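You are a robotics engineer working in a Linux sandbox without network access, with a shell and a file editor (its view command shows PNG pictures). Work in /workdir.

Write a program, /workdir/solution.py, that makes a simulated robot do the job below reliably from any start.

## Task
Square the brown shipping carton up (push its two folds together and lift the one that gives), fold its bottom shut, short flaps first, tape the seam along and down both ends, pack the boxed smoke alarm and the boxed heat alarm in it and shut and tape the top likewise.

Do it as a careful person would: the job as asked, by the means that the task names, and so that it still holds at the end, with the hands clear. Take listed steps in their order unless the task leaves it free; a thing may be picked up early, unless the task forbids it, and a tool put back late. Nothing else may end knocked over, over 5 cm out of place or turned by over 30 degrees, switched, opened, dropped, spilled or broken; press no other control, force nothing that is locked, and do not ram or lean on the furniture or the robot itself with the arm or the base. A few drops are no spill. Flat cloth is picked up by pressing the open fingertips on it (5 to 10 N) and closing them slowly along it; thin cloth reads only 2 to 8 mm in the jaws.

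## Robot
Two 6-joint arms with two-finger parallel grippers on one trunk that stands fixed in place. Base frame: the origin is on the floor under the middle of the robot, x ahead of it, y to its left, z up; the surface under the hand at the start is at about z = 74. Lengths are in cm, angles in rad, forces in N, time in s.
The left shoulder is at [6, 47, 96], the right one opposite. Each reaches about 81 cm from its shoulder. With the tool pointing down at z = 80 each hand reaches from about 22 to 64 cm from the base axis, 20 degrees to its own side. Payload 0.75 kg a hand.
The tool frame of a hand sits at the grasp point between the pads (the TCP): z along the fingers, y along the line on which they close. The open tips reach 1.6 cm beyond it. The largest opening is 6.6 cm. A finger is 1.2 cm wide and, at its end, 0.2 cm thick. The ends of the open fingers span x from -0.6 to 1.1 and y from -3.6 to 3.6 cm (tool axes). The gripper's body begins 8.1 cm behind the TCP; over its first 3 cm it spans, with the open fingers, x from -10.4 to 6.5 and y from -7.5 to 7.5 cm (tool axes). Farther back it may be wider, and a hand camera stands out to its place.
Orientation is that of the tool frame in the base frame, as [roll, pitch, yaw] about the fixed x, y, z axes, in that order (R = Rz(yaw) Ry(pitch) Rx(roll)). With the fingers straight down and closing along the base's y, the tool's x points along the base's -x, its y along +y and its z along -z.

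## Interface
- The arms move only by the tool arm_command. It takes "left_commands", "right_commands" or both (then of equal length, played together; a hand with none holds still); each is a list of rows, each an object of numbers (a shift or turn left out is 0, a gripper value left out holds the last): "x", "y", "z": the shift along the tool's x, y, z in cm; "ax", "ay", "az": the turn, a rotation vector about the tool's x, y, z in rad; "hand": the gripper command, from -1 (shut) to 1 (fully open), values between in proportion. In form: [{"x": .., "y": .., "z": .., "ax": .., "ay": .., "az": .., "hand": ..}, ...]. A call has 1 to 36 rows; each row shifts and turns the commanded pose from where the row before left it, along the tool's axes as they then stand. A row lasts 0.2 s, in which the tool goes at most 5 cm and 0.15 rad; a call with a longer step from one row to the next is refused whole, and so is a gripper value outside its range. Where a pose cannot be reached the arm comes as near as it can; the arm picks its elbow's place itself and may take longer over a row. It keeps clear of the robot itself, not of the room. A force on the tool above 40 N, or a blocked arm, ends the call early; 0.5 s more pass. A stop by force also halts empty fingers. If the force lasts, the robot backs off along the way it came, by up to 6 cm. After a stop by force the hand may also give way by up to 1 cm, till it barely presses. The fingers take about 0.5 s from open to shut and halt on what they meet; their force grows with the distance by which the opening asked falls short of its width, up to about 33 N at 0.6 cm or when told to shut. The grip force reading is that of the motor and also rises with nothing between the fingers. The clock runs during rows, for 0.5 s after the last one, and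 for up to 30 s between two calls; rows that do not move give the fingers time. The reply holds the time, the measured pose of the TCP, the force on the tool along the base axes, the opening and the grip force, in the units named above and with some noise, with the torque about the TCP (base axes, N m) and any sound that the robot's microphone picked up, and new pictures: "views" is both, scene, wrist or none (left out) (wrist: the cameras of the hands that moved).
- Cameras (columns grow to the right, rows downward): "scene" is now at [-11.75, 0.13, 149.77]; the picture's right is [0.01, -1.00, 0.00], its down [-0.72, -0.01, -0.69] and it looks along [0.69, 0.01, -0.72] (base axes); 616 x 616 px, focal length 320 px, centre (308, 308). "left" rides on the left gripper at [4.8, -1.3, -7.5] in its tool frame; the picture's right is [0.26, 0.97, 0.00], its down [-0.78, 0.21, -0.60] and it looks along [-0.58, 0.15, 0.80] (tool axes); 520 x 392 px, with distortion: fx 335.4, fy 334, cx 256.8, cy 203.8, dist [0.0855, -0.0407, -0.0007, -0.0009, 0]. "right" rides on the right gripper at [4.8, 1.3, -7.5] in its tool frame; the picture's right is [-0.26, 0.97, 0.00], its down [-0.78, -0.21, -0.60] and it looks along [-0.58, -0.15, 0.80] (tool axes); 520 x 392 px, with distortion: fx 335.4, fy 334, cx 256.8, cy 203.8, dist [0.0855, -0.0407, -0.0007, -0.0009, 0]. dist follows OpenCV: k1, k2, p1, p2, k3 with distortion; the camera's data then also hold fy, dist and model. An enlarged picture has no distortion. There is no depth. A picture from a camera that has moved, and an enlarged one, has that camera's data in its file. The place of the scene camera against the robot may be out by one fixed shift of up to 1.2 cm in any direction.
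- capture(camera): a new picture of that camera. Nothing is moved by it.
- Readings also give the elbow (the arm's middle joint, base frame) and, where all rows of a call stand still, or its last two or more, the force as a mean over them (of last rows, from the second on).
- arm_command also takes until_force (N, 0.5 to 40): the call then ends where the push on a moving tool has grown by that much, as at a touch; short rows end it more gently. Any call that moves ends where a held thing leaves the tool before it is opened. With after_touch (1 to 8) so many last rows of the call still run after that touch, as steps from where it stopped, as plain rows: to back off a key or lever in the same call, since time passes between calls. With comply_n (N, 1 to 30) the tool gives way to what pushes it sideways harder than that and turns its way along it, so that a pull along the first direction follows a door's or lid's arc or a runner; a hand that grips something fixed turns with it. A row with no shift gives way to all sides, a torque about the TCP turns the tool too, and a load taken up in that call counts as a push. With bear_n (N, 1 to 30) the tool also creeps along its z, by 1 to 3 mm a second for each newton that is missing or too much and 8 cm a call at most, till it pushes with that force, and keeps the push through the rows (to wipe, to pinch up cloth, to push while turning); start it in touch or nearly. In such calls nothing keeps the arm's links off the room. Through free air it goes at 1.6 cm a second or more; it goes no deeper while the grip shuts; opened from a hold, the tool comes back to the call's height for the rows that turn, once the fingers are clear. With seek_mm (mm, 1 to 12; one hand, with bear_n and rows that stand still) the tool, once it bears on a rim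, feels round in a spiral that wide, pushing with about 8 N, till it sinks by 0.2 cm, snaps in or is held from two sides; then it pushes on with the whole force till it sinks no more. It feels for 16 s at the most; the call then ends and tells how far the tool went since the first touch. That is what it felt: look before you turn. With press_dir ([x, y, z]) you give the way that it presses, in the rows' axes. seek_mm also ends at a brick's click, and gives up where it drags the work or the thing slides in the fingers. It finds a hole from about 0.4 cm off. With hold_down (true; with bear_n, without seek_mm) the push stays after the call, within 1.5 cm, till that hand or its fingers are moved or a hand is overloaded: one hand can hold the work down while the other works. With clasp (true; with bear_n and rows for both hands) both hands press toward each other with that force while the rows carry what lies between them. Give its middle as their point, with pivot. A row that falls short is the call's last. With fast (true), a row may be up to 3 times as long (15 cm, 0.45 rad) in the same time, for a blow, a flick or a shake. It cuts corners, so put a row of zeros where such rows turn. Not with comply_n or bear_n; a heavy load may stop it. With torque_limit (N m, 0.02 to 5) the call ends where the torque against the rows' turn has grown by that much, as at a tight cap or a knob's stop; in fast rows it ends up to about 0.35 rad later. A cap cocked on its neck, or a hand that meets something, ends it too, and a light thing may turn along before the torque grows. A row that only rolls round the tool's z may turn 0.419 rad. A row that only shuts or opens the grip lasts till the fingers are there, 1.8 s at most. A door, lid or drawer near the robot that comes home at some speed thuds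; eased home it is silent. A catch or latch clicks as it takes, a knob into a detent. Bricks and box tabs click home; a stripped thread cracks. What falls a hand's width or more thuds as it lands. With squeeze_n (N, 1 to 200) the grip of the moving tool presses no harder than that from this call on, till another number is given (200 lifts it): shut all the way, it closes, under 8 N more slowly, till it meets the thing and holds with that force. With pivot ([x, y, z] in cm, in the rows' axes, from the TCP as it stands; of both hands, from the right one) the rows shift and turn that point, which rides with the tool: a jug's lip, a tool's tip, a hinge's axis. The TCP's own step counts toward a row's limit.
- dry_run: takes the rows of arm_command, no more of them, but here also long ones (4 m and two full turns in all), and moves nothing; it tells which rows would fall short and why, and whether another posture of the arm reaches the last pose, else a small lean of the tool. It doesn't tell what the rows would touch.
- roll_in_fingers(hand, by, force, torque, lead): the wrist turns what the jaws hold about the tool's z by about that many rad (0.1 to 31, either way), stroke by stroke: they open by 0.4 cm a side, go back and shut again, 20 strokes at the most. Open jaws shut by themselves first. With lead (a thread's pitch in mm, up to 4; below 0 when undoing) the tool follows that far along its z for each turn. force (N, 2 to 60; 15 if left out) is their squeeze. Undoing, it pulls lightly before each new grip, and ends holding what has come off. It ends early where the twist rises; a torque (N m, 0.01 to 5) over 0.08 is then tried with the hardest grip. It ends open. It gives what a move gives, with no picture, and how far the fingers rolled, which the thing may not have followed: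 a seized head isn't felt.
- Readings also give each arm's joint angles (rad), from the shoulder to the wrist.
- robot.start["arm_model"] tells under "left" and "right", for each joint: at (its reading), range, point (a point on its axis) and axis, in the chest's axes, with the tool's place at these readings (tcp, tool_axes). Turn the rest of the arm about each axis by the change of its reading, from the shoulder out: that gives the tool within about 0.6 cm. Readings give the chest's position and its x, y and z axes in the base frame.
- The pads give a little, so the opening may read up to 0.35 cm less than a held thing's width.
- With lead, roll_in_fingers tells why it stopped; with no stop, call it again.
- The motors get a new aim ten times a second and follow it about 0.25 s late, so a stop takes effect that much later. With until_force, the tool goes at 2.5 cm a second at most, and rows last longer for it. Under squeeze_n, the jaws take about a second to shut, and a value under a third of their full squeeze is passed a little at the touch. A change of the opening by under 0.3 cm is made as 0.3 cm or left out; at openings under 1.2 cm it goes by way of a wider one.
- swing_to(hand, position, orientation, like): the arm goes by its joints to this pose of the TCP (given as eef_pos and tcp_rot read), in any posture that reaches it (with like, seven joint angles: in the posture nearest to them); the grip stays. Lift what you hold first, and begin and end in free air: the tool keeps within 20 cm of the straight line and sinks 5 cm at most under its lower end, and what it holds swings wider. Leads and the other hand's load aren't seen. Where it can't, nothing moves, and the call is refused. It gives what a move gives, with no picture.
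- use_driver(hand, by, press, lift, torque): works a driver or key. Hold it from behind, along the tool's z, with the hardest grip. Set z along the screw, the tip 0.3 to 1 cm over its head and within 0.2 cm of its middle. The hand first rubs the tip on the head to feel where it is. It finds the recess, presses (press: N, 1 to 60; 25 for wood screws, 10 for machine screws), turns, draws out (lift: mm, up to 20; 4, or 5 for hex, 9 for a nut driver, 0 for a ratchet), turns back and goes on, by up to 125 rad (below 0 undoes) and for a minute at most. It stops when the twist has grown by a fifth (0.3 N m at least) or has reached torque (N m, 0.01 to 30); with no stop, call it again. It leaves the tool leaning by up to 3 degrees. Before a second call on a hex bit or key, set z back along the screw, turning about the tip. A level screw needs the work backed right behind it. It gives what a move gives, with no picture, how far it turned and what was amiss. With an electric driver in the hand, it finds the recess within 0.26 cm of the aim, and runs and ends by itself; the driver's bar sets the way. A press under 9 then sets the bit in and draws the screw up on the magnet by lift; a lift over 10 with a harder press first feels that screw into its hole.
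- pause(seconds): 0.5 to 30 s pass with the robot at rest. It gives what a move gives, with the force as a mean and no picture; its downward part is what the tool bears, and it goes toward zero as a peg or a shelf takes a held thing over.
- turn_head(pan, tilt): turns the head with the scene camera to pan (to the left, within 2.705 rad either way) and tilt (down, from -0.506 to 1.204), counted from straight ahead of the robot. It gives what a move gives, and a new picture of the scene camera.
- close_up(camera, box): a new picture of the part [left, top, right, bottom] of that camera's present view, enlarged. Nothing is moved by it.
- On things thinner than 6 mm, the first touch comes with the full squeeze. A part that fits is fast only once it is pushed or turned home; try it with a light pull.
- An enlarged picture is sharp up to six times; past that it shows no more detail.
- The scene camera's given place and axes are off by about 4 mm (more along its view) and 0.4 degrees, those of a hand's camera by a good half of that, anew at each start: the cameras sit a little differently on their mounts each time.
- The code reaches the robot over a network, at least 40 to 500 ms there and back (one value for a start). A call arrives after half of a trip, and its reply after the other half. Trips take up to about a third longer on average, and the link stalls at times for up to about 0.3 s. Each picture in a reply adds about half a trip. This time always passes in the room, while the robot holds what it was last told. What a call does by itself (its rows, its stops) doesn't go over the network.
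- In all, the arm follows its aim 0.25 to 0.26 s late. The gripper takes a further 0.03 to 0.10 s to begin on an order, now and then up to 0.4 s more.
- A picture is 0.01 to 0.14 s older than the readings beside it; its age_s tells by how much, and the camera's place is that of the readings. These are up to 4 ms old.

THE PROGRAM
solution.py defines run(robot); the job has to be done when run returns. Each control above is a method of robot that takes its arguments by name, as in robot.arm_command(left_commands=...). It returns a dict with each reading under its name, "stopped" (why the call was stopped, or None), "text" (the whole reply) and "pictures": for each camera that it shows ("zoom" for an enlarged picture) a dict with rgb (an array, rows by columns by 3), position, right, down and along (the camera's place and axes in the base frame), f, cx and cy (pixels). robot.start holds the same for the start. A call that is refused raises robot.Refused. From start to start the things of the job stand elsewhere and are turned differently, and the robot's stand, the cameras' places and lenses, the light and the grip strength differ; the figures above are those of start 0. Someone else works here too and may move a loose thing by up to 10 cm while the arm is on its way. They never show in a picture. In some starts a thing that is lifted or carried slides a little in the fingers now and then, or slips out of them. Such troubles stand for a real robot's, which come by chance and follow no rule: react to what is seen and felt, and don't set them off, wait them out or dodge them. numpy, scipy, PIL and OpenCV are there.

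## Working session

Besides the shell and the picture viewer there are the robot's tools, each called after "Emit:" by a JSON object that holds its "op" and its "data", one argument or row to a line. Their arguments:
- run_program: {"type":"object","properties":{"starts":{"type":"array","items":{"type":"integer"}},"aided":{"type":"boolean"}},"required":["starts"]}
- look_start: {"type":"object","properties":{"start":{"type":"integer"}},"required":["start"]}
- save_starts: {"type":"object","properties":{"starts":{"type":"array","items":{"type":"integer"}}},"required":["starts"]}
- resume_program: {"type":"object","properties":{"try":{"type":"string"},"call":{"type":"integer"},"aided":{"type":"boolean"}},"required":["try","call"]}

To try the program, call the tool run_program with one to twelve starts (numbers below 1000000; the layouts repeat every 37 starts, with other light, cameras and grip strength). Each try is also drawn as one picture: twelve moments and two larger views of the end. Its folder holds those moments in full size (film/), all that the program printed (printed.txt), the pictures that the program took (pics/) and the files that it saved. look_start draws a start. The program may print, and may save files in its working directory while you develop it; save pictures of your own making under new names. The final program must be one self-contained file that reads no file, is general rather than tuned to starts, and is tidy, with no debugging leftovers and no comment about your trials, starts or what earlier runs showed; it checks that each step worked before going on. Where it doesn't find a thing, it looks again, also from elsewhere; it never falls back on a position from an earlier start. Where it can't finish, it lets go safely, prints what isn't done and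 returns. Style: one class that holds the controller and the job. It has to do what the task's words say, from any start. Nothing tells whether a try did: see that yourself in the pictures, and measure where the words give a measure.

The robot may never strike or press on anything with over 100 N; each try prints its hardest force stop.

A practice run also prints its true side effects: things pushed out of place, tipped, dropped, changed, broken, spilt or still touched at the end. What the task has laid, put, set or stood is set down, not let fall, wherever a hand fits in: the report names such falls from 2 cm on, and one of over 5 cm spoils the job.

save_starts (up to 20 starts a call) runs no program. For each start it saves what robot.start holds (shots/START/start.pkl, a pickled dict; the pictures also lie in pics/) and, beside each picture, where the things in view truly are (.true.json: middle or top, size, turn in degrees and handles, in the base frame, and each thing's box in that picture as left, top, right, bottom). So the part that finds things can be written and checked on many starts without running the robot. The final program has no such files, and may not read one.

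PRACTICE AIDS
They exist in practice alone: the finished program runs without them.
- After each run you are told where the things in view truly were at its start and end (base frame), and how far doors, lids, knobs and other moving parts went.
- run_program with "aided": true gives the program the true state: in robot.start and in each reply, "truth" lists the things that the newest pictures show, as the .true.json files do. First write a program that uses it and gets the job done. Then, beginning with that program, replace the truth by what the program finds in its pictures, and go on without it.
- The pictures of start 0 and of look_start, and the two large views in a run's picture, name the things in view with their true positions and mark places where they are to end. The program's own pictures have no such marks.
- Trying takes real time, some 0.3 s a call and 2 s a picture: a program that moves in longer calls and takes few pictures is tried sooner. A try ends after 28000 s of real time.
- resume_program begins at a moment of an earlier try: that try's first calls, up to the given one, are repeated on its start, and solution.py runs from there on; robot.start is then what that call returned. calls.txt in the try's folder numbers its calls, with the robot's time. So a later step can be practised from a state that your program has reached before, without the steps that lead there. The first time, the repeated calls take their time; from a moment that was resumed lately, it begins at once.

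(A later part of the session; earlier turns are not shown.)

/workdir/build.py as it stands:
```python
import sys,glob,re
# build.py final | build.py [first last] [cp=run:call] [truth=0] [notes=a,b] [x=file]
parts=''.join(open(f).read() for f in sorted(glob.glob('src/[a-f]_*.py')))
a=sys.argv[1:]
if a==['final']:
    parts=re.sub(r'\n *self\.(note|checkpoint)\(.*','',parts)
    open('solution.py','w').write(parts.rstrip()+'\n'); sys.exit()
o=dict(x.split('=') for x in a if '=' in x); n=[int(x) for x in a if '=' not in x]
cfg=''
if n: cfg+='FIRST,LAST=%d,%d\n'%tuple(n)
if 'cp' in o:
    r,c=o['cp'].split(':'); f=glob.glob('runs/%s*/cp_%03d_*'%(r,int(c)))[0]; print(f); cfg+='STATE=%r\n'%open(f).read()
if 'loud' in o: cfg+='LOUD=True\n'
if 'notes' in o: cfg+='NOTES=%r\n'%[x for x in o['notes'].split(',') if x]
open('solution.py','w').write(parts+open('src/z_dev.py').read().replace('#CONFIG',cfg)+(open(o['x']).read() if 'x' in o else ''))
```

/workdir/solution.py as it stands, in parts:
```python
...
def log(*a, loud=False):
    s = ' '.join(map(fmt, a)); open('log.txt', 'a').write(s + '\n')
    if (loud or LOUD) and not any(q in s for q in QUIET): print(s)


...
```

```bash
cd /workdir && grep -v "q down" runs/191_start209/log.txt | cut -c1-170 | sed -n 11,60p; python3 hg2.py '191_start209/g*_roll' | cut -c1-300
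```

```text
564 still (47.6 -58.3 74.0|4) (47.7 -58.2 74.0|4) 100.21 100.34 0.92  
565 q arrival 0.19 [0.11 0.14 0.07]  
573 gun held [-5.16 -1.69  2.56] [ 0.  -8.2 -0. ] 0.47  
576 q arrival 0.63 [ 0.11 -0.11  0.61]  
578 roll [-13.4  -4.7  -5. ] [ 0.3   0.53 -0.06] rip 
    true c [ -0.4  -18.03  15.3 ] h [ -0.09 -16.    24.6 ] tilt 88 yaw -82.0 | model roller [  0.51 -10.44   1.3 ] mid [ -0.17 -16.83  15.07]
580 roll [-12.9  -1.5  -5. ] [-0.    0.12 -0.22] rip 
    true c [ -0.53 -17.89  18.4 ] h [ -0.21 -15.71  27.6 ] tilt 87 yaw -85.0 | model roller [  0.22 -10.32   4.35] mid [ -0.38 -16.62  18.17]
582 roll [-12.7   0.   -5. ] [-0.13  0.05 -0.14]  
    true c [ -0.68 -17.88  20.  ] h [ -0.28 -15.63  29.2 ] tilt 87 yaw -82.0 | model roller [  0.1  -10.26   5.93] mid [ -0.49 -16.54  19.76]
584 roll [-12.7   0.4  -5. ] [ 0.01  0.08 -0.09]  
    true c [ -0.6  -17.81  20.4 ] h [ -0.21 -15.57  29.6 ] tilt 87 yaw -82.0 | model roller [  0.24 -10.23   6.37] mid [ -0.41 -16.52  20.2 ]
586 roll [-12.7   0.8  -5. ] [0.49 0.91 0.74] rip 
    true c [ -0.43 -17.25  21.5 ] h [ -0.04 -15.15  30.8 ] tilt 88 yaw -85.0 | model roller [ 0.72 -9.41  7.61] mid [ -0.2  -15.95  21.29]
588 roll [-12.7   1.2  -5. ] [0.67 1.35 0.81]  
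    true c [  0.07 -14.38  21.6 ] h [  0.28 -14.32  31.1 ] tilt 89 yaw 135.0 | model roller [ 0.91 -8.97  8.08] mid [ -0.06 -15.61  21.71]
590 roll [-12.7   1.6  -5. ] [0.94 4.62 0.86]  
    true c [  0.17 -13.6   21.7 ] h [  0.46 -13.62  31.2 ] tilt 89 yaw 139.0 | model roller [ 1.2  -5.7   8.52] mid [  0.38 -13.08  21.78]
592 roll [-9.5  1.6 -5. ] [-0.03  0.07 -0.07] rip 
    true c [ -0.07 -15.57  21.1 ] h [  0.1  -15.01  30.6 ] tilt 89 yaw 144.0 | model roller [ 0.1  -8.75  7.42] mid [  0.09 -15.15  21.21]
594 roll [-2.3  1.5 -5. ] [ 0.01  0.16 -0.02] rip, rip 
    true c [ 0.17 -8.08 21.1 ] h [ 0.27 -7.45 30.6 ] tilt 89 yaw 145.0 | model roller [ 0.32 -1.26  7.41] mid [ 0.28 -7.58 21.24]
595 on top  
600 roll [ 9.7  1.5 35. ] [ 0.04 -0.21 -0.18] rip, rip, rip, rip, rip 
601 roll [11.5  1.3 50. ] [ 0.04 -0.56 -0.11] rip 
602 roll [12.3  1.3 56. ] [-0.03 -0.48 -0.13]  
603 roll [12.8  1.3 56. ] [ 0.02 -0.28 -0.25]  
604 roll [13.3  1.3 56. ] [-0.32  0.64 -2.01]  
604 far edge  
605 roll [13.2 -1.5 65. ] [ 0.05 -0.73 -0.46] rip 
606 roll [12.5 -4.4 65. ] [-0.02 -0.28 -0.33] rip, snap, rip 
607 roll [12.2 -4.1 56. ] [ 0.07 -0.29 -0.28] snap, rip 
608 roll [15.2  6.  30. ] [ 0.16 -0.1  -0.27] snap 
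614 q arrival 0.26 [-0.15 -0.19 -0.1 ]  
626 seen carton (37.3 -14.0 86.4|48) 0.97 84.00  ERR -0.58 0.65 -0.3 | (37.9 -14.7 80.5|48) wall - B - - - - T 90 90 90 90
627 taped 0.46  
629 seen tape gun (47.9 -58.2 74.0|4) 0.94  ERR -0.52 0.31 0.0
/g579_roll.png yield in carton axes [-7.4  2.4  5.7] in tool axes [ 2.7  2.2 -9. ] roller axis [0.2 1.9] cost 0.3
/g581_roll.png yield in carton axes [-7.6  2.9 10.8] in tool axes [ -0.    3.  -13.2] roller axis [-4.3  3.1] cost 1.7
/g583_roll.png yield in carton axes [-8.   3.1  8.4] in tool axes [  1.7   2.9 -11.5] roller axis [-2.2  3. ] cost 1.1
/g585_roll.png yield in carton axes [-8.   3.3  8.4] in tool axes [  1.7   3.2 -11.5] roller axis [-2.2  3. ] cost 1.1
/g587_roll.png yield in carton axes [-8.2  3.4  5.6] in tool axes [ 3.5  3.  -9.4] roller axis [1.3 2.2] cost 0.3
/g589_roll.png yield in carton axes [ 3.4  1.3 -2.5] in tool axes [-0.9  1.4  4.1] roller axis [9.5 1.1] cost 0.6
/g591_roll.png yield in carton axes [0.8 1.1 0.3] in tool axes [-0.6  1.2  0.3] roller axis [6.6 1.4] cost 1.8
/g593_roll.png yield in carton axes [ 1.7  0.7 -1.3] in tool axes [-0.6  0.6  2.1] roller axis [1.9 1. ] cost 0.2
/g595_roll.png yield in carton axes [1.7 0.7 0.9] in tool axes [-1.8  0.8  0.3] roller axis [-0.1  0.8] cost 0.6
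```

```bash
cd /workdir && cat > st_cut.py <<'E'
import re,glob,sys,collections
C=collections.defaultdict(collections.Counter); ex=collections.defaultdict(list)
for f in sorted(glob.glob('runs/*/log.txt')):
    run=int(f.split('/')[1].split('_')[0])
    if not int(sys.argv[1])<=run<=int(sys.argv[2]): continue
    end='?'; cur=None
    for l in open(f):
        if l.startswith('=='): end='top' if 'top' in l else 'bottom'
        if 'far edge' in l: cur=[]; continue
        if cur is None: continue
        m=re.match(r'\d+ roll \[\s*(\S+)\s+(\S+)\s+(\S+)\s*\] \[(.*?)\](.*)',l)
        if m:
            s=''.join(w[0].upper() if w=='snap' else 'r' for w in re.findall('rip|snap',m[5]))
            cur.append((float(m[3]),float(m[2]),s))
            if float(m[2])==6:
                key='|'.join(s for t,h,s in cur if t==65)+' cut '+''.join(s for t,h,s in cur if t!=65)
                C[end][key]+=1; ex[end,key].append((f.split('/')[1],[h for t,h,s in cur if t==65][-1],cur[-2][0])); cur=None
for end in C:
    for k,n in C[end].most_common(): print(end,n,k,ex[end,k][:3])
E
python3 st_cut.py 154 191
```

```text
bottom 54 r|r cut S [('154_start115', -5.2, 44.0), ('154_start116', -3.8, 44.0), ('154_start117', -4.2, 44.0)]
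bottom 1 ||Sr| cut S [('170_start170', -6.6, 44.0)]
top 40 r|r cut S [('154_start115', -5.0, 44.0), ('154_start116', -3.5, 48.0), ('154_start117', -3.9, 44.0)]
top 8 r|r cut SrSrS [('154_start97', -4.4, 56.0), ('159_start134', -4.1, 56.0), ('159_start138', -4.1, 56.0)]
top 2 r|Sr cut S [('154_start98', -5.1, 48.0), ('172_start173', -5.3, 56.0)]
top 1 r||| cut S [('163_start156', -6.1, 40.0)]
? 2 r|rSr cut SrS [('190_start209', -4.3, 56.0), ('191_start209', -4.4, 56.0)]
? 1 r|r cut S [('161_start134', -4.2, 48.0)]
```

```bash
cd /workdir && python3 build.py notes=x
```

```text
(no output)
```

Emit:
{"op": "run_program", "data": {
  "starts": [216,98,218,219,220,221,222,223,224,225,226,227],
  "aided": true
}}

```text
start 216: the program ran to its end; ended at 932 s after 513 calls; force stops 0; side effects: none; picture: runs/192_start216/film.png
truly, at the start (base frame, cm): brown shipping carton middle [39.0, -5.5, 74.2], turned -90.0 degrees; boxed smoke alarm middle [32.1, 23.0, 79.2], turned -50.0 degrees; brown shipping carton inside top [33.3, -5.5, 82.8], turned -90.0 degrees; boxed heat alarm middle [49.2, 20.3, 79.2], turned 155.0 degrees; brown shipping carton left wall middle [39.0, -2.0, 74.9], turned to 2.0 degrees (shut 90.0, open 0.0); brown shipping carton left bottom flap middle [28.8, -2.0, 74.9], turned to 0.0 degrees (shut 90.0, open 0.0); brown shipping carton front bottom flap middle [28.4, -5.5, 74.2], turned to 0.0 degrees (shut 90.0, open 0.0); brown shipping carton back wall middle [39.0, -22.5, 75.2], turned to 178.0 degrees (shut 90.0, open 0.0); brown shipping carton back bottom flap middle [28.4, -22.5, 75.2], turned to 0.0 degrees (shut 90.0, open 0.0); brown shipping carton left top flap middle [49.2, -2.0, 74.9], turned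 to 0.0 degrees (shut 90.0, open 0.0); brown shipping carton front top flap middle [49.6, -5.5, 74.2], turned to 0.0 degrees (shut 90.0, open 0.0); brown shipping carton back top flap middle [49.6, -22.5, 75.2], turned to 0.0 degrees (shut 90.0, open 0.0)
truly, at the end (base frame, cm): brown shipping carton middle [43.8, -7.1, 80.5], turned -40.0 degrees; boxed smoke alarm middle [42.1, -16.8, 79.9], turned -36.0 degrees; boxed heat alarm middle [33.3, -9.5, 79.9], turned 140.0 degrees; brown shipping carton back top flap middle [35.4, -17.1, 86.8], turned to 90.1 degrees (shut 90.0, open 0.0); brown shipping carton right top flap middle [44.2, -18.9, 86.4], turned to 90.0 degrees (shut 90.0, open 0.0); brown shipping carton back wall middle [32.6, -20.4, 80.5], turned to 90.2 degrees (shut 90.0, open 0.0); red tape gun middle [43.0, -48.3, 76.9], turned 6.0 degrees; brown shipping carton front top flap middle [41.0, -10.4, 86.8], turned to 90.3 degrees (shut 90.0, open 0.0); brown shipping carton right wall middle [47.5, -21.7, 80.5], turned to 89.8 degrees (shut 90.0, open 0.0); brown shipping carton left top flap middle [32.2, -8.7, 86.4], turned to 90.0 degrees (shut 90.0, open 0.0)
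truly, parts that move: brown shipping carton left wall turns from 90 (shut) to 0 (open) degrees: 2 at the start, 2 to 135 on the way, 89.8 at the end; brown shipping carton left bottom flap turns from 90 (shut) to 0 (open) degrees: 0 at the start, -0.1 to 100.1 on the way, 89.8 at the end; brown shipping carton front bottom flap turns from 90 (shut) to 0 (open) degrees: 0 at the start, -3.8 to 90.3 on the way, 90 at the end; brown shipping carton back wall turns from 90 (shut) to 0 (open) degrees: 178 at the start, 45 to 178 on the way, 90.2 at the end; brown shipping carton back bottom flap turns from 90 (shut) to 0 (open) degrees: 0 at the start, -2.6 to 90.3 on the way, 90 at the end; brown shipping carton left top flap turns from 90 (shut) to 0 (open) degrees: 0 at the start, 0 to 97.9 on the way, 90 at the end; brown shipping carton front top flap turns from 90 (shut) to 0 (open) degrees: 0 at the start, -6.3 to 90.3 on the way, 90.3 at the end; brown shipping carton back top flap turns from 90 (shut) to 0 (open) degrees: 0 at the start, -7.2 to 90.3 on the way, 90.1 at the end
61 retry park_boxes the left hand ran into something  |  [39.  -2.  74.9] [ 39.  -22.5  75.2] wall 2 B 0 - 0 0 T - - - -
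  HEARD 67 heard: thud
77 fallen heat alarm 0 (29.6 20.3 74.0|13) -0.24 0.60 thud 
334 retry pack_box the heat alarm has been moved  | (38.3 -4.3 80.5|2) wall 90 B 90 90 90 90 T 0 0 -1 -3
344 fallen heat alarm 0 (7.8 -4.0 83.3|342) -0.08 0.54  
513 end  | (38.2 -13.8 80.5|49) wall - B - - - 90 T 90 90 90 90

start 98: the program ran to its end; ended at 967 s after 541 calls; force stops 0; side effects: none; picture: runs/192_start98/film.png
truly, at the start (base frame, cm): brown shipping carton middle [38.5, -12.2, 74.2], turned -91.0 degrees; boxed smoke alarm middle [37.6, 9.0, 79.2], turned -17.0 degrees; brown shipping carton inside top [32.8, -12.1, 82.8], turned -91.0 degrees; boxed heat alarm middle [60.8, 3.9, 79.2], turned 156.0 degrees; brown shipping carton left bottom flap middle [28.3, -8.6, 74.9], turned to 0.0 degrees (shut 90.0, open 0.0); brown shipping carton front bottom flap middle [27.9, -12.1, 74.2], turned to 0.0 degrees (shut 90.0, open 0.0); brown shipping carton left wall middle [38.5, -8.7, 74.9], turned to 2.0 degrees (shut 90.0, open 0.0); brown shipping carton back bottom flap middle [27.7, -29.1, 75.2], turned to 0.0 degrees (shut 90.0, open 0.0); brown shipping carton back wall middle [38.3, -29.2, 75.2], turned to 178.0 degrees (shut 90.0, open 0.0); brown shipping carton left top flap middle [48.8, -8.8, 74.9], turned to 0.0 degrees (shut 90.0, open 0.0); brown shipping carton front top flap middle [49.1, -12.3, 74.2], turned to 0.0 degrees (shut 90.0, open 0.0); brown shipping carton back top flap middle [48.9, -29.3, 75.2], turned to 0.0 degrees (shut 90.0, open 0.0)
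truly, at the end (base frame, cm): brown shipping carton middle [43.7, -8.3, 80.5], turned -42.0 degrees; boxed smoke alarm middle [41.3, -17.9, 79.9], turned -43.0 degrees; boxed heat alarm middle [33.5, -10.5, 79.9], turned 137.0 degrees; brown shipping carton back top flap middle [34.9, -18.0, 86.8], turned to 90.1 degrees (shut 90.0, open 0.0); brown shipping carton right top flap middle [43.7, -20.0, 86.4], turned to 90.0 degrees (shut 90.0, open 0.0); brown shipping carton back wall middle [32.0, -21.2, 80.5], turned to 90.1 degrees (shut 90.0, open 0.0); brown shipping carton front top flap middle [40.8, -11.5, 86.8], turned to 90.3 degrees (shut 90.0, open 0.0); brown shipping carton right wall middle [46.9, -22.9, 80.5], turned to 89.9 degrees (shut 90.0, open 0.0); brown shipping carton left top flap middle [32.0, -9.5, 86.4], turned to 90.0 degrees (shut 90.0, open 0.0); red tape gun middle [48.3, -58.3, 76.9], turned 4.0 degrees
truly, parts that move: brown shipping carton left bottom flap turns from 90 (shut) to 0 (open) degrees: 0 at the start, 0 to 102.9 on the way, 89.7 at the end; brown shipping carton front bottom flap turns from 90 (shut) to 0 (open) degrees: 0 at the start, -3.5 to 90.3 on the way, 90 at the end; brown shipping carton left wall turns from 90 (shut) to 0 (open) degrees: 2 at the start, 2 to 135 on the way, 89.9 at the end; brown shipping carton back bottom flap turns from 90 (shut) to 0 (open) degrees: 0 at the start, -5.5 to 90.3 on the way, 90 at the end; brown shipping carton back wall turns from 90 (shut) to 0 (open) degrees: 178 at the start, 45 to 178 on the way, 90.1 at the end; brown shipping carton left top flap turns from 90 (shut) to 0 (open) degrees: 0 at the start, 0 to 97.9 on the way, 90 at the end; brown shipping carton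 front top flap turns from 90 (shut) to 0 (open) degrees: 0 at the start, -8 to 90.3 on the way, 90.3 at the end; brown shipping carton back top flap turns from 90 (shut) to 0 (open) degrees: 0 at the start, -9.3 to 90.3 on the way, 90.1 at the end
  HEARD 258 heard: thud
259 retry tape a thing slipped out of the fingers thud | (37.9 -14.8 88.9|49) wall 90 B 90 90 90 90 T - - 2 -
275 fallen tape gun 0 (41.3 -49.7 74.0|59) 0.87 0.28  
277 relay 0 0 0 0 0.21  
316 fallen tape gun 1 (44.6 -56.6 74.0|25) 0.63 0.93  
473 fallen tape gun 1 (44.6 -56.6 74.0|25) 0.63 0.93  
541 end  | (37.9 -14.8 80.5|48) wall - B - - - 90 T 90 90 90 90

start 218: the program ran to its end; ended at 1482 s after 858 calls; force stops 0; side effects: none; picture: runs/192_start218/film.png
truly, at the start (base frame, cm): brown shipping carton middle [39.0, -10.5, 74.2], turned -90.0 degrees; boxed smoke alarm middle [56.2, 16.9, 79.2], turned 121.0 degrees; brown shipping carton inside top [33.3, -10.5, 82.8], turned -90.0 degrees; boxed heat alarm middle [31.6, 8.6, 79.2], turned -70.0 degrees; brown shipping carton left bottom flap middle [28.8, -7.0, 74.9], turned to 0.0 degrees (shut 90.0, open 0.0); brown shipping carton front bottom flap middle [28.4, -10.5, 74.2], turned to 0.0 degrees (shut 90.0, open 0.0); brown shipping carton left wall middle [39.0, -7.0, 74.9], turned to 2.0 degrees (shut 90.0, open 0.0); brown shipping carton back bottom flap middle [28.4, -27.5, 75.2], turned to 0.0 degrees (shut 90.0, open 0.0); brown shipping carton back wall middle [39.0, -27.5, 75.2], turned to 178.0 degrees (shut 90.0, open 0.0); brown shipping carton left top flap middle [49.2, -7.0, 74.9], turned to 0.0 degrees (shut 90.0, open 0.0); brown shipping carton front top flap middle [49.6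, -10.5, 74.2], turned to 0.0 degrees (shut 90.0, open 0.0); brown shipping carton back top flap middle [49.6, -27.5, 75.2], turned to 0.0 degrees (shut 90.0, open 0.0)
truly, at the end (base frame, cm): brown shipping carton middle [41.8, -7.1, 80.5], turned -39.0 degrees; boxed smoke alarm middle [31.7, -10.2, 79.9], turned 138.0 degrees; brown shipping carton back top flap middle [33.7, -17.4, 86.8], turned to 90.0 degrees (shut 90.0, open 0.0); brown shipping carton right top flap middle [42.5, -18.8, 86.4], turned to 90.0 degrees (shut 90.0, open 0.0); brown shipping carton back wall middle [31.0, -20.7, 80.5], turned to 90.3 degrees (shut 90.0, open 0.0); brown shipping carton front top flap middle [39.1, -10.5, 86.8], turned to 90.2 degrees (shut 90.0, open 0.0); brown shipping carton right wall middle [45.9, -21.5, 80.5], turned to 89.7 degrees (shut 90.0, open 0.0); brown shipping carton left top flap middle [30.2, -9.0, 86.4], turned to 90.0 degrees (shut 90.0, open 0.0); red tape gun middle [44.6, -53.5, 76.9], turned 2.0 degrees
truly, parts that move: brown shipping carton left bottom flap turns from 90 (shut) to 0 (open) degrees: 0 at the start, 0 to 99.6 on the way, 89.7 at the end; brown shipping carton front bottom flap turns from 90 (shut) to 0 (open) degrees: 0 at the start, -2.6 to 90.3 on the way, 90 at the end; brown shipping carton left wall turns from 90 (shut) to 0 (open) degrees: 2 at the start, 2 to 134.9 on the way, 89.7 at the end; brown shipping carton back bottom flap turns from 90 (shut) to 0 (open) degrees: 0 at the start, -4.8 to 90.3 on the way, 90 at the end; brown shipping carton back wall turns from 90 (shut) to 0 (open) degrees: 178 at the start, 45.1 to 178 on the way, 90.3 at the end; brown shipping carton left top flap turns from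 90 (shut) to 0 (open) degrees: 0 at the start, 0 to 97.7 on the way, 90 at the end; brown shipping carton front top flap turns from 90 (shut) to 0 (open) degrees: 0 at the start, -10.4 to 90.3 on the way, 90.2 at the end; brown shipping carton back top flap turns from 90 (shut) to 0 (open) degrees: 0 at the start, -7.4 to 90.3 on the way, 90 at the end
441 lane 0  
447 lane 0.90  
453 lane -0.90  
455 retry tape the tape did not stick to the first end wall  | (37.0 -14.3 80.5|50) wall 90 B 90 - 90 90 T 90 90 90 90 gun x -3.5 tilt 86
511 lane 0  
518 lane 0.90  
522 lane -0.90  
524 retry tape the tape did not stick to the first end wall  | (36.4 -13.8 80.5|50) wall 90 B 90 - 90 90 T 90 90 90 90 gun x -3.3 tilt 86
586 lane 0  
592 lane 0.90  
597 lane -0.90  
599 retry tape the tape did not stick to the first end wall  | (36.8 -14.2 80.5|49) wall 90 B 90 - 90 90 T 90 90 90 90 gun x -3.2 tilt 86
661 lane 0  
665 lane 0.90  
670 lane -0.90  
672 retry tape the tape did not stick to the first end wall  | (36.9 -14.4 80.5|50) wall 90 B 90 - 90 90 T 90 90 90 90 gun x -2.3 tilt 88
735 lane 0  
742 lane 0.90  
748 lane -0.90  
750 retry tape the tape did not stick to the first end wall  | (36.9 -14.3 80.5|52) wall 90 B 90 - 90 90 T 90 90 90 90 gun x -3.0 tilt 86
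805 lane 0  
858 end  | (36.4 -13.9 80.5|52) wall - B - - - 90 T 90 90 90 90

start 219: the program ran to its end; ended at 973 s after 494 calls; force stops 0; side effects: none; picture: runs/192_start219/film.png
truly, at the start (base frame, cm): brown shipping carton middle [37.2, -23.4, 74.2], turned -71.0 degrees; boxed smoke alarm middle [36.0, 7.2, 79.2], turned 104.0 degrees; brown shipping carton inside top [31.8, -25.2, 82.8], turned -71.0 degrees; boxed heat alarm middle [47.0, 4.3, 79.2], turned -91.0 degrees; brown shipping carton left wall middle [36.0, -20.1, 74.9], turned to 2.0 degrees (shut 90.0, open 0.0); brown shipping carton left bottom flap middle [26.3, -23.4, 74.9], turned to 0.0 degrees (shut 90.0, open 0.0); brown shipping carton front bottom flap middle [27.1, -26.9, 74.2], turned to 0.0 degrees (shut 90.0, open 0.0); brown shipping carton left top flap middle [45.7, -16.7, 74.9], turned to 0.0 degrees (shut 90.0, open 0.0); brown shipping carton front top flap middle [47.2, -19.9, 74.2], turned to 0.0 degrees (shut 90.0, open 0.0); brown shipping carton back wall middle [42.7, -39.4, 75.2], turned to 178.0 degrees (shut 90.0, open 0.0); brown shipping carton back bottom flap middle [32.6, -42.9, 75.2], turned to 0.0 degrees (shut 90.0, open 0.0); brown shipping carton back top flap middle [52.8, -36.0, 75.2], turned to 0.0 degrees (shut 90.0, open 0.0)
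truly, at the end (base frame, cm): brown shipping carton middle [43.7, -7.8, 80.5], turned -41.0 degrees; boxed smoke alarm middle [41.7, -17.6, 79.9], turned 141.0 degrees; boxed heat alarm middle [33.3, -10.2, 79.9], turned 140.0 degrees; brown shipping carton back top flap middle [35.2, -17.7, 86.8], turned to 90.0 degrees (shut 90.0, open 0.0); brown shipping carton right top flap middle [44.0, -19.5, 86.4], turned to 90.0 degrees (shut 90.0, open 0.0); brown shipping carton back wall middle [32.4, -21.0, 80.5], turned to 90.2 degrees (shut 90.0, open 0.0); brown shipping carton front top flap middle [40.9, -11.1, 86.8], turned to 90.3 degrees (shut 90.0, open 0.0); brown shipping carton right wall middle [47.3, -22.4, 80.5], turned to 89.8 degrees (shut 90.0, open 0.0); brown shipping carton left top flap middle [32.1, -9.3, 86.4], turned to 90.0 degrees (shut 90.0, open 0.0); red tape gun middle [42.9, -63.3, 76.9], turned 5.0 degrees
truly, parts that move: brown shipping carton left wall turns from 90 (shut) to 0 (open) degrees: 2 at the start, 2 to 135 on the way, 89.8 at the end; brown shipping carton left bottom flap turns from 90 (shut) to 0 (open) degrees: 0 at the start, 0 to 99.5 on the way, 89.7 at the end; brown shipping carton front bottom flap turns from 90 (shut) to 0 (open) degrees: 0 at the start, -4.7 to 90.3 on the way, 90 at the end; brown shipping carton left top flap turns from 90 (shut) to 0 (open) degrees: 0 at the start, 0 to 97.7 on the way, 90 at the end; brown shipping carton front top flap turns from 90 (shut) to 0 (open) degrees: 0 at the start, -8.1 to 90.3 on the way, 90.3 at the end; brown shipping carton back wall turns from 90 (shut) to 0 (open) degrees: 178 at the start, 45 to 178 on the way, 90.2 at the end; brown shipping carton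 back bottom flap turns from 90 (shut) to 0 (open) degrees: 0 at the start, -3.8 to 90.3 on the way, 90 at the end; brown shipping carton back top flap turns from 90 (shut) to 0 (open) degrees: 0 at the start, -6 to 90.3 on the way, 90 at the end
494 end  | (38.0 -14.4 80.5|49) wall - B - - - 90 T 90 90 90 90

start 220: the program ran to its end; ended at 943 s after 483 calls; force stops 0; side effects: none; picture: runs/192_start220/film.png
truly, at the start (base frame, cm): brown shipping carton middle [43.2, -9.6, 74.2], turned -118.0 degrees; boxed smoke alarm middle [51.1, 11.1, 79.2], turned 46.0 degrees; brown shipping carton inside top [38.1, -6.9, 82.8], turned -118.0 degrees; boxed heat alarm middle [39.3, 25.1, 79.2], turned -82.0 degrees; brown shipping carton front bottom flap middle [33.7, -4.6, 74.2], turned to 0.0 degrees (shut 90.0, open 0.0); brown shipping carton back bottom flap middle [25.8, -19.7, 75.2], turned to 0.0 degrees (shut 90.0, open 0.0); brown shipping carton left bottom flap middle [35.7, -1.7, 74.9], turned to 0.0 degrees (shut 90.0, open 0.0); brown shipping carton back wall middle [35.2, -24.6, 75.2], turned to 178.0 degrees (shut 90.0, open 0.0); brown shipping carton left wall middle [44.8, -6.5, 74.9], turned to 2.0 degrees (shut 90.0, open 0.0); brown shipping carton front top flap middle [52.6, -14.5, 74.2], turned to 0.0 degrees (shut 90.0, open 0.0); brown shipping carton left top flap middle [53.9, -11.2, 74.9], turned to 0.0 degrees (shut 90.0, open 0.0); brown shipping carton back top flap middle [44.7, -29.6, 75.2], turned to 0.0 degrees (shut 90.0, open 0.0); carton leaflet middle [73.0, -7.0, 87.3], turned -85.0 degrees
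truly, at the end (base frame, cm): brown shipping carton middle [42.9, -7.8, 80.5], turned -42.0 degrees; boxed smoke alarm middle [33.2, -9.5, 79.9], turned 135.0 degrees; boxed heat alarm middle [41.6, -17.7, 79.9], turned 135.0 degrees; brown shipping carton back top flap middle [34.1, -17.4, 86.8], turned to 90.2 degrees (shut 90.0, open 0.0); brown shipping carton right top flap middle [42.9, -19.5, 86.4], turned to 90.0 degrees (shut 90.0, open 0.0); brown shipping carton back wall middle [31.2, -20.6, 80.5], turned to 90.2 degrees (shut 90.0, open 0.0); brown shipping carton right wall middle [46.0, -22.4, 80.5], turned to 89.8 degrees (shut 90.0, open 0.0); brown shipping carton front top flap middle [40.0, -11.0, 86.8], turned to 90.3 degrees (shut 90.0, open 0.0); red tape gun middle [43.4, -48.5, 76.9], turned 4.0 degrees; brown shipping carton left top flap middle [31.2, -8.9, 86.4], turned to 90.0 degrees (shut 90.0, open 0.0)
truly, parts that move: brown shipping carton front bottom flap turns from 90 (shut) to 0 (open) degrees: 0 at the start, -4.4 to 90.3 on the way, 90 at the end; brown shipping carton back bottom flap turns from 90 (shut) to 0 (open) degrees: 0 at the start, -6 to 90.3 on the way, 90 at the end; brown shipping carton left bottom flap turns from 90 (shut) to 0 (open) degrees: 0 at the start, 0 to 104.6 on the way, 89.7 at the end; brown shipping carton back wall turns from 90 (shut) to 0 (open) degrees: 178 at the start, 45 to 178 on the way, 90.2 at the end; brown shipping carton left wall turns from 90 (shut) to 0 (open) degrees: 2 at the start, 2 to 135 on the way, 89.8 at the end; brown shipping carton front top flap turns from 90 (shut) to 0 (open) degrees: 0 at the start, -8 to 90.3 on the way, 90.3 at the end; brown shipping carton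 left top flap turns from 90 (shut) to 0 (open) degrees: 0 at the start, 0 to 97.9 on the way, 90 at the end; brown shipping carton back top flap turns from 90 (shut) to 0 (open) degrees: 0 at the start, -7.1 to 90.3 on the way, 90.2 at the end
483 end  | (37.0 -14.2 80.5|48) wall - B - - - 90 T 90 90 90 90

start 221: the program ran to its end; ended at 846 s after 466 calls; force stops 0; side effects: none; picture: runs/192_start221/film.png
truly, at the start (base frame, cm): boxed smoke alarm middle [34.7, 19.5, 79.2], turned 150.0 degrees; brown shipping carton inside top [35.7, -3.8, 82.8], turned -81.0 degrees; boxed heat alarm middle [57.3, 16.9, 79.2], turned 160.0 degrees; brown shipping carton front bottom flap middle [30.9, -4.6, 74.2], turned to 0.0 degrees (shut 90.0, open 0.0); brown shipping carton left bottom flap middle [30.7, -1.1, 74.9], turned to 0.0 degrees (shut 90.0, open 0.0); brown shipping carton back bottom flap middle [33.5, -21.4, 75.2], turned to 0.0 degrees (shut 90.0, open 0.0); brown shipping carton left wall middle [40.8, 0.5, 74.9], turned to 2.0 degrees (shut 90.0, open 0.0); brown shipping carton back wall middle [44.0, -19.7, 75.2], turned to 178.0 degrees (shut 90.0, open 0.0); brown shipping carton front top flap middle [51.9, -1.3, 74.2], turned to 0.0 degrees (shut 90.0, open 0.0); brown shipping carton left top flap middle [50.9, 2.1, 74.9], turned to 0.0 degrees (shut 90.0, open 0.0); brown shipping carton back top flap middle [54.5, -18.1, 75.2], turned to 0.0 degrees (shut 90.0, open 0.0)
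truly, at the end (base frame, cm): brown shipping carton middle [43.3, -8.1, 80.5], turned -44.0 degrees; brown shipping carton back top flap middle [34.3, -17.5, 86.8], turned to 89.5 degrees (shut 90.0, open 0.0); brown shipping carton right top flap middle [42.9, -19.8, 86.4], turned to 89.9 degrees (shut 90.0, open 0.0); brown shipping carton back wall middle [31.3, -20.6, 80.5], turned to 90.4 degrees (shut 90.0, open 0.0); brown shipping carton right wall middle [46.1, -22.8, 80.5], turned to 89.6 degrees (shut 90.0, open 0.0); brown shipping carton front top flap middle [40.3, -11.2, 86.8], turned to 90.1 degrees (shut 90.0, open 0.0); brown shipping carton left top flap middle [31.7, -8.8, 86.4], turned to 89.9 degrees (shut 90.0, open 0.0); red tape gun middle [48.6, -53.5, 76.9], turned 6.0 degrees
truly, parts that move: brown shipping carton front bottom flap turns from 90 (shut) to 0 (open) degrees: 0 at the start, -3.6 to 90.3 on the way, 90 at the end; brown shipping carton left bottom flap turns from 90 (shut) to 0 (open) degrees: 0 at the start, 0 to 103.2 on the way, 89.7 at the end; brown shipping carton back bottom flap turns from 90 (shut) to 0 (open) degrees: 0 at the start, -3.3 to 90.3 on the way, 90 at the end; brown shipping carton left wall turns from 90 (shut) to 0 (open) degrees: 2 at the start, 2 to 135 on the way, 89.6 at the end; brown shipping carton back wall turns from 90 (shut) to 0 (open) degrees: 178 at the start, 45 to 178 on the way, 90.4 at the end; brown shipping carton front top flap turns from 90 (shut) to 0 (open) degrees: 0 at the start, -6.8 to 90.3 on the way, 90.1 at the end; brown shipping carton left top flap turns from 90 (shut) to 0 (open) degrees: 0 at the start, 0 to 97.9 on the way, 89.9 at the end; brown shipping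 carton back top flap turns from 90 (shut) to 0 (open) degrees: 0 at the start, -6.2 to 90.3 on the way, 89.5 at the end
466 end  | (37.3 -14.4 80.5|46) wall - B - - - 90 T 90 90 90 90

start 222: the program ran to its end; ended at 1094 s after 641 calls; force stops 0; side effects: none; picture: runs/192_start222/film.png
truly, at the start (base frame, cm): boxed smoke alarm middle [31.4, 16.4, 79.2], turned 143.0 degrees; brown shipping carton inside top [33.3, -10.5, 82.8], turned -90.0 degrees; boxed heat alarm middle [49.1, 19.3, 79.2], turned 123.0 degrees; brown shipping carton left bottom flap middle [28.8, -7.0, 74.9], turned to 0.0 degrees (shut 90.0, open 0.0); brown shipping carton left wall middle [39.0, -7.0, 74.9], turned to 2.0 degrees (shut 90.0, open 0.0); brown shipping carton front bottom flap middle [28.4, -10.5, 74.2], turned to 0.0 degrees (shut 90.0, open 0.0); brown shipping carton left top flap middle [49.2, -7.0, 74.9], turned to 0.0 degrees (shut 90.0, open 0.0); brown shipping carton front top flap middle [49.6, -10.5, 74.2], turned to 0.0 degrees (shut 90.0, open 0.0); brown shipping carton back bottom flap middle [28.4, -27.5, 75.2], turned to 0.0 degrees (shut 90.0, open 0.0); brown shipping carton back wall middle [39.0, -27.5, 75.2], turned to 178.0 degrees (shut 90.0, open 0.0); brown shipping carton back top flap middle [49.6, -27.5, 75.2], turned to 0.0 degrees (shut 90.0, open 0.0)
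truly, at the end (base frame, cm): brown shipping carton middle [42.7, -7.9, 80.5], turned -41.0 degrees; brown shipping carton back top flap middle [34.4, -18.0, 86.8], turned to 90.2 degrees (shut 90.0, open 0.0); brown shipping carton right top flap middle [43.0, -19.9, 86.4], turned to 90.0 degrees (shut 90.0, open 0.0); brown shipping carton back wall middle [31.6, -21.3, 80.5], turned to 91.5 degrees (shut 90.0, open 0.0); brown shipping carton front top flap middle [39.8, -11.2, 86.8], turned to 90.3 degrees (shut 90.0, open 0.0); brown shipping carton right wall middle [46.3, -22.6, 80.5], turned to 88.5 degrees (shut 90.0, open 0.0); brown shipping carton left top flap middle [31.3, -9.3, 86.4], turned to 90.0 degrees (shut 90.0, open 0.0); red tape gun middle [43.8, -54.0, 76.9], turned 1.0 degrees
truly, parts that move: brown shipping carton left bottom flap turns from 90 (shut) to 0 (open) degrees: 0 at the start, 0 to 102.1 on the way, 89.7 at the end; brown shipping carton left wall turns from 90 (shut) to 0 (open) degrees: 2 at the start, 2 to 135 on the way, 88.5 at the end; brown shipping carton front bottom flap turns from 90 (shut) to 0 (open) degrees: 0 at the start, -3.8 to 90.3 on the way, 90 at the end; brown shipping carton left top flap turns from 90 (shut) to 0 (open) degrees: 0 at the start, 0 to 97.9 on the way, 90 at the end; brown shipping carton front top flap turns from 90 (shut) to 0 (open) degrees: 0 at the start, -10 to 90.3 on the way, 90.3 at the end; brown shipping carton back bottom flap turns from 90 (shut) to 0 (open) degrees: 0 at the start, -5.6 to 90.3 on the way, 90 at the end; brown shipping carton back wall turns from 90 (shut) to 0 (open) degrees: 178 at the start, 45 to 178 on the way, 91.5 at the end; brown shipping carton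 back top flap turns from 90 (shut) to 0 (open) degrees: 0 at the start, -7.9 to 90.3 on the way, 90.2 at the end
448 lane 0  
453 lane 0.90  
460 lane -0.90  
462 retry tape the tape did not stick to the first end wall  | (37.3 -14.8 80.5|48) wall 89 B 90 - 90 90 T 90 90 90 90 gun x -3.8 tilt 85
515 lane 0  
522 lane 0.90  
527 lane -0.90  
529 retry tape the tape did not stick to the first end wall  | (36.6 -14.1 80.5|47) wall 88 B 90 - 90 90 T 90 90 90 90 gun x -3.9 tilt 85
589 lane 0  
641 end  | (37.2 -14.6 80.5|49) wall - B - - - 90 T 90 90 90 90

start 223: the program ran to its end; ended at 1099 s after 582 calls; force stops 0; side effects: none; picture: runs/192_start223/film.png
truly, at the start (base frame, cm): brown shipping carton middle [47.3, -5.0, 74.2], turned -95.0 degrees; boxed smoke alarm middle [50.3, 18.6, 79.2], turned -113.0 degrees; brown shipping carton inside top [41.6, -4.5, 82.8], turned -95.0 degrees; boxed heat alarm middle [39.5, 30.4, 79.2], turned -177.0 degrees; brown shipping carton left bottom flap middle [37.4, -0.6, 74.9], turned to 0.0 degrees (shut 90.0, open 0.0); brown shipping carton front bottom flap middle [36.7, -4.1, 74.2], turned to 0.0 degrees (shut 90.0, open 0.0); brown shipping carton back bottom flap middle [35.2, -21.0, 75.2], turned to 0.0 degrees (shut 90.0, open 0.0); brown shipping carton left wall middle [47.6, -1.5, 74.9], turned to 2.0 degrees (shut 90.0, open 0.0); brown shipping carton back wall middle [45.8, -21.9, 75.2], turned to 178.0 degrees (shut 90.0, open 0.0); brown shipping carton left top flap middle [57.8, -2.5, 74.9], turned to 0.0 degrees (shut 90.0, open 0.0)
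truly, at the end (base frame, cm): brown shipping carton middle [43.0, -8.1, 80.5], turned -43.0 degrees; boxed smoke alarm middle [33.2, -10.3, 79.9], turned 138.0 degrees; boxed heat alarm middle [41.2, -18.0, 79.9], turned 138.0 degrees; brown shipping carton back top flap middle [34.2, -17.8, 86.8], turned to 90.1 degrees (shut 90.0, open 0.0); brown shipping carton right top flap middle [42.9, -19.9, 86.4], turned to 90.0 degrees (shut 90.0, open 0.0); brown shipping carton back wall middle [31.2, -21.0, 80.5], turned to 90.4 degrees (shut 90.0, open 0.0); brown shipping carton right wall middle [46.1, -22.8, 80.5], turned to 89.6 degrees (shut 90.0, open 0.0); brown shipping carton front top flap middle [40.0, -11.3, 86.8], turned to 90.3 degrees (shut 90.0, open 0.0); brown shipping carton left top flap middle [31.3, -9.2, 86.4], turned to 90.0 degrees (shut 90.0, open 0.0); red tape gun middle [48.7, -42.7, 76.9], turned 12.0 degrees
truly, parts that move: brown shipping carton left bottom flap turns from 90 (shut) to 0 (open) degrees: 0 at the start, 0 to 103.7 on the way, 89.7 at the end; brown shipping carton front bottom flap turns from 90 (shut) to 0 (open) degrees: 0 at the start, -2.2 to 90.3 on the way, 90 at the end; brown shipping carton back bottom flap turns from 90 (shut) to 0 (open) degrees: 0 at the start, -2.9 to 90.3 on the way, 90 at the end; brown shipping carton left wall turns from 90 (shut) to 0 (open) degrees: 2 at the start, 2 to 135 on the way, 89.6 at the end; brown shipping carton back wall turns from 90 (shut) to 0 (open) degrees: 178 at the start, 45 to 178 on the way, 90.4 at the end; brown shipping carton left top flap turns from 90 (shut) to 0 (open) degrees: 0 at the start, 0 to 97.9 on the way, 90 at the end; brown shipping carton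 back top flap turns from 90 (shut) to 0 (open) degrees: 0 at the start, -7 to 90.3 on the way, 90.1 at the end; brown shipping carton right bottom flap turns from 90 (shut) to 0 (open) degrees: -0 at the start, -0 to 99.1 on the way, 89.7 at the end
207 retry tape a thing slipped out of the fingers  | (37.3 -14.8 88.9|47) wall 90 B 90 - 89 89 T 0 - 2 -0
234 fallen tape gun 1 (45.2 -42.0 74.0|33) 0.67 0.93  
  HEARD 247 heard: thud
248 retry tape a thing slipped out of the fingers thud | (36.9 -14.4 88.9|45) wall 90 B 90 - 89 89 T 0 - 1 0
275 fallen tape gun 0 (49.4 -58.3 74.0|16) 0.90 0.34  
277 relay 180 0 0 0 0.21  
315 fallen tape gun 1 (45.5 -42.2 74.0|24) 0.65 0.92  
582 end  | (37.1 -14.6 80.5|47) wall - B - - - 90 T 90 90 90 90

start 224: the program ran to its end; ended at 938 s after 553 calls; force stops 0; side effects: none; picture: runs/192_start224/film.png
truly, at the start (base frame, cm): brown shipping carton middle [41.0, -12.8, 74.2], turned -94.0 degrees; boxed smoke alarm middle [37.1, 12.1, 79.2], turned 104.0 degrees; brown shipping carton inside top [35.3, -12.4, 82.8], turned -94.0 degrees; boxed heat alarm middle [48.4, 7.0, 79.2], turned 112.0 degrees; brown shipping carton left wall middle [41.2, -9.3, 74.9], turned to 2.0 degrees (shut 90.0, open 0.0); brown shipping carton front bottom flap middle [30.4, -12.1, 74.2], turned to 0.0 degrees (shut 90.0, open 0.0); brown shipping carton back wall middle [39.7, -29.8, 75.2], turned to 178.0 degrees (shut 90.0, open 0.0); brown shipping carton left bottom flap middle [31.0, -8.6, 74.9], turned to 0.0 degrees (shut 90.0, open 0.0); brown shipping carton back bottom flap middle [29.1, -29.0, 75.2], turned to 0.0 degrees (shut 90.0, open 0.0); brown shipping carton front top flap middle [51.6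, -13.6, 74.2], turned to 0.0 degrees (shut 90.0, open 0.0); brown shipping carton left top flap middle [51.5, -10.1, 74.9], turned to 0.0 degrees (shut 90.0, open 0.0); brown shipping carton back top flap middle [50.3, -30.6, 75.2], turned to 0.0 degrees (shut 90.0, open 0.0); carton leaflet middle [73.4, -24.6, 87.3], turned -106.0 degrees
truly, at the end (base frame, cm): brown shipping carton middle [42.7, -8.0, 80.5], turned -42.0 degrees; boxed smoke alarm middle [41.1, -18.7, 79.9], turned 132.0 degrees; boxed heat alarm middle [32.9, -10.8, 79.9], turned 139.0 degrees; brown shipping carton back top flap middle [34.1, -17.8, 86.8], turned to 90.2 degrees (shut 90.0, open 0.0); brown shipping carton right top flap middle [42.9, -19.7, 86.4], turned to 90.0 degrees (shut 90.0, open 0.0); brown shipping carton back wall middle [31.2, -21.0, 80.5], turned to 90.2 degrees (shut 90.0, open 0.0); brown shipping carton front top flap middle [39.9, -11.2, 86.8], turned to 90.3 degrees (shut 90.0, open 0.0); brown shipping carton right wall middle [46.1, -22.6, 80.5], turned to 89.8 degrees (shut 90.0, open 0.0); brown shipping carton left top flap middle [31.1, -9.3, 86.4], turned to 90.0 degrees (shut 90.0, open 0.0)
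truly, parts that move: brown shipping carton left wall turns from 90 (shut) to 0 (open) degrees: 2 at the start, 2 to 134.4 on the way, 89.8 at the end; brown shipping carton front bottom flap turns from 90 (shut) to 0 (open) degrees: 0 at the start, -2.8 to 90.3 on the way, 90 at the end; brown shipping carton back wall turns from 90 (shut) to 0 (open) degrees: 178 at the start, 45.6 to 178 on the way, 90.2 at the end; brown shipping carton left bottom flap turns from 90 (shut) to 0 (open) degrees: 0 at the start, 0 to 102.8 on the way, 89.7 at the end; brown shipping carton back bottom flap turns from 90 (shut) to 0 (open) degrees: 0 at the start, -8.1 to 90.3 on the way, 90 at the end; brown shipping carton front top flap turns from 90 (shut) to 0 (open) degrees: 0 at the start, -11.8 to 90.3 on the way, 90.3 at the end; brown shipping carton left top flap turns from 90 (shut) to 0 (open) degrees: 0 at the start, 0 to 97.9 on the way, 90 at the end; brown shipping carton back top flap turns from 90 (shut) to 0 (open) degrees: 0 at the start, -7.9 to 90.3 on the way, 90.2 at the end
61 retry park_boxes a thing slipped out of the fingers  |  [41.2 -9.4 74.9] [ 39.7 -29.8  75.2] wall 2 B 0 -0 0 0 T 0 - 0 0
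71 fallen heat alarm 0 (44.1 6.4 74.0|142) 0.65 0.42  
75 q tipping 0 -0.11 {'left': (-115, 20), 'right': (115, -20)}  
75 q tipping 90 0.24 {'left': (-115, -20), 'right': (115, -20)}  
91 fallen heat alarm 0 (45.4 8.0 74.0|168) -0.06 0.63  
254 retry tape a thing slipped out of the fingers  | (37.1 -14.9 88.9|48) wall 90 B 90 - 89 89 T 0 - 1 0
282 fallen tape gun 1 (40.6 -61.6 74.0|49) 0.69 0.94  
553 end  | (37.0 -14.5 80.5|49) wall - B - - - 90 T 90 90 90 90

start 225: the program ran to its end; ended at 898 s after 472 calls; force stops 0; side effects: none; picture: runs/192_start225/film.png
truly, at the start (base frame, cm): brown shipping carton middle [39.5, -11.6, 74.2], turned -80.0 degrees; boxed smoke alarm middle [28.8, 9.6, 79.2], turned -124.0 degrees; brown shipping carton inside top [33.9, -12.7, 82.8], turned -80.0 degrees; boxed heat alarm middle [42.1, 13.9, 79.2], turned -58.0 degrees; brown shipping carton left bottom flap middle [28.8, -10.0, 74.9], turned to 0.0 degrees (shut 90.0, open 0.0); brown shipping carton front bottom flap middle [29.1, -13.6, 74.2], turned to 0.0 degrees (shut 90.0, open 0.0); brown shipping carton left wall middle [38.9, -8.2, 74.9], turned to 2.0 degrees (shut 90.0, open 0.0); brown shipping carton back bottom flap middle [32.2, -30.3, 75.2], turned to 0.0 degrees (shut 90.0, open 0.0); brown shipping carton back wall middle [42.6, -28.3, 75.2], turned to 178.0 degrees (shut 90.0, open 0.0); brown shipping carton left top flap middle [49.0, -6.3, 74.9], turned to 0.0 degrees (shut 90.0, open 0.0); brown shipping carton front top flap middle [50.0, -9.7, 74.2], turned to 0.0 degrees (shut 90.0, open 0.0); brown shipping carton back top flap middle [53.1, -26.4, 75.2], turned to 0.0 degrees (shut 90.0, open 0.0)
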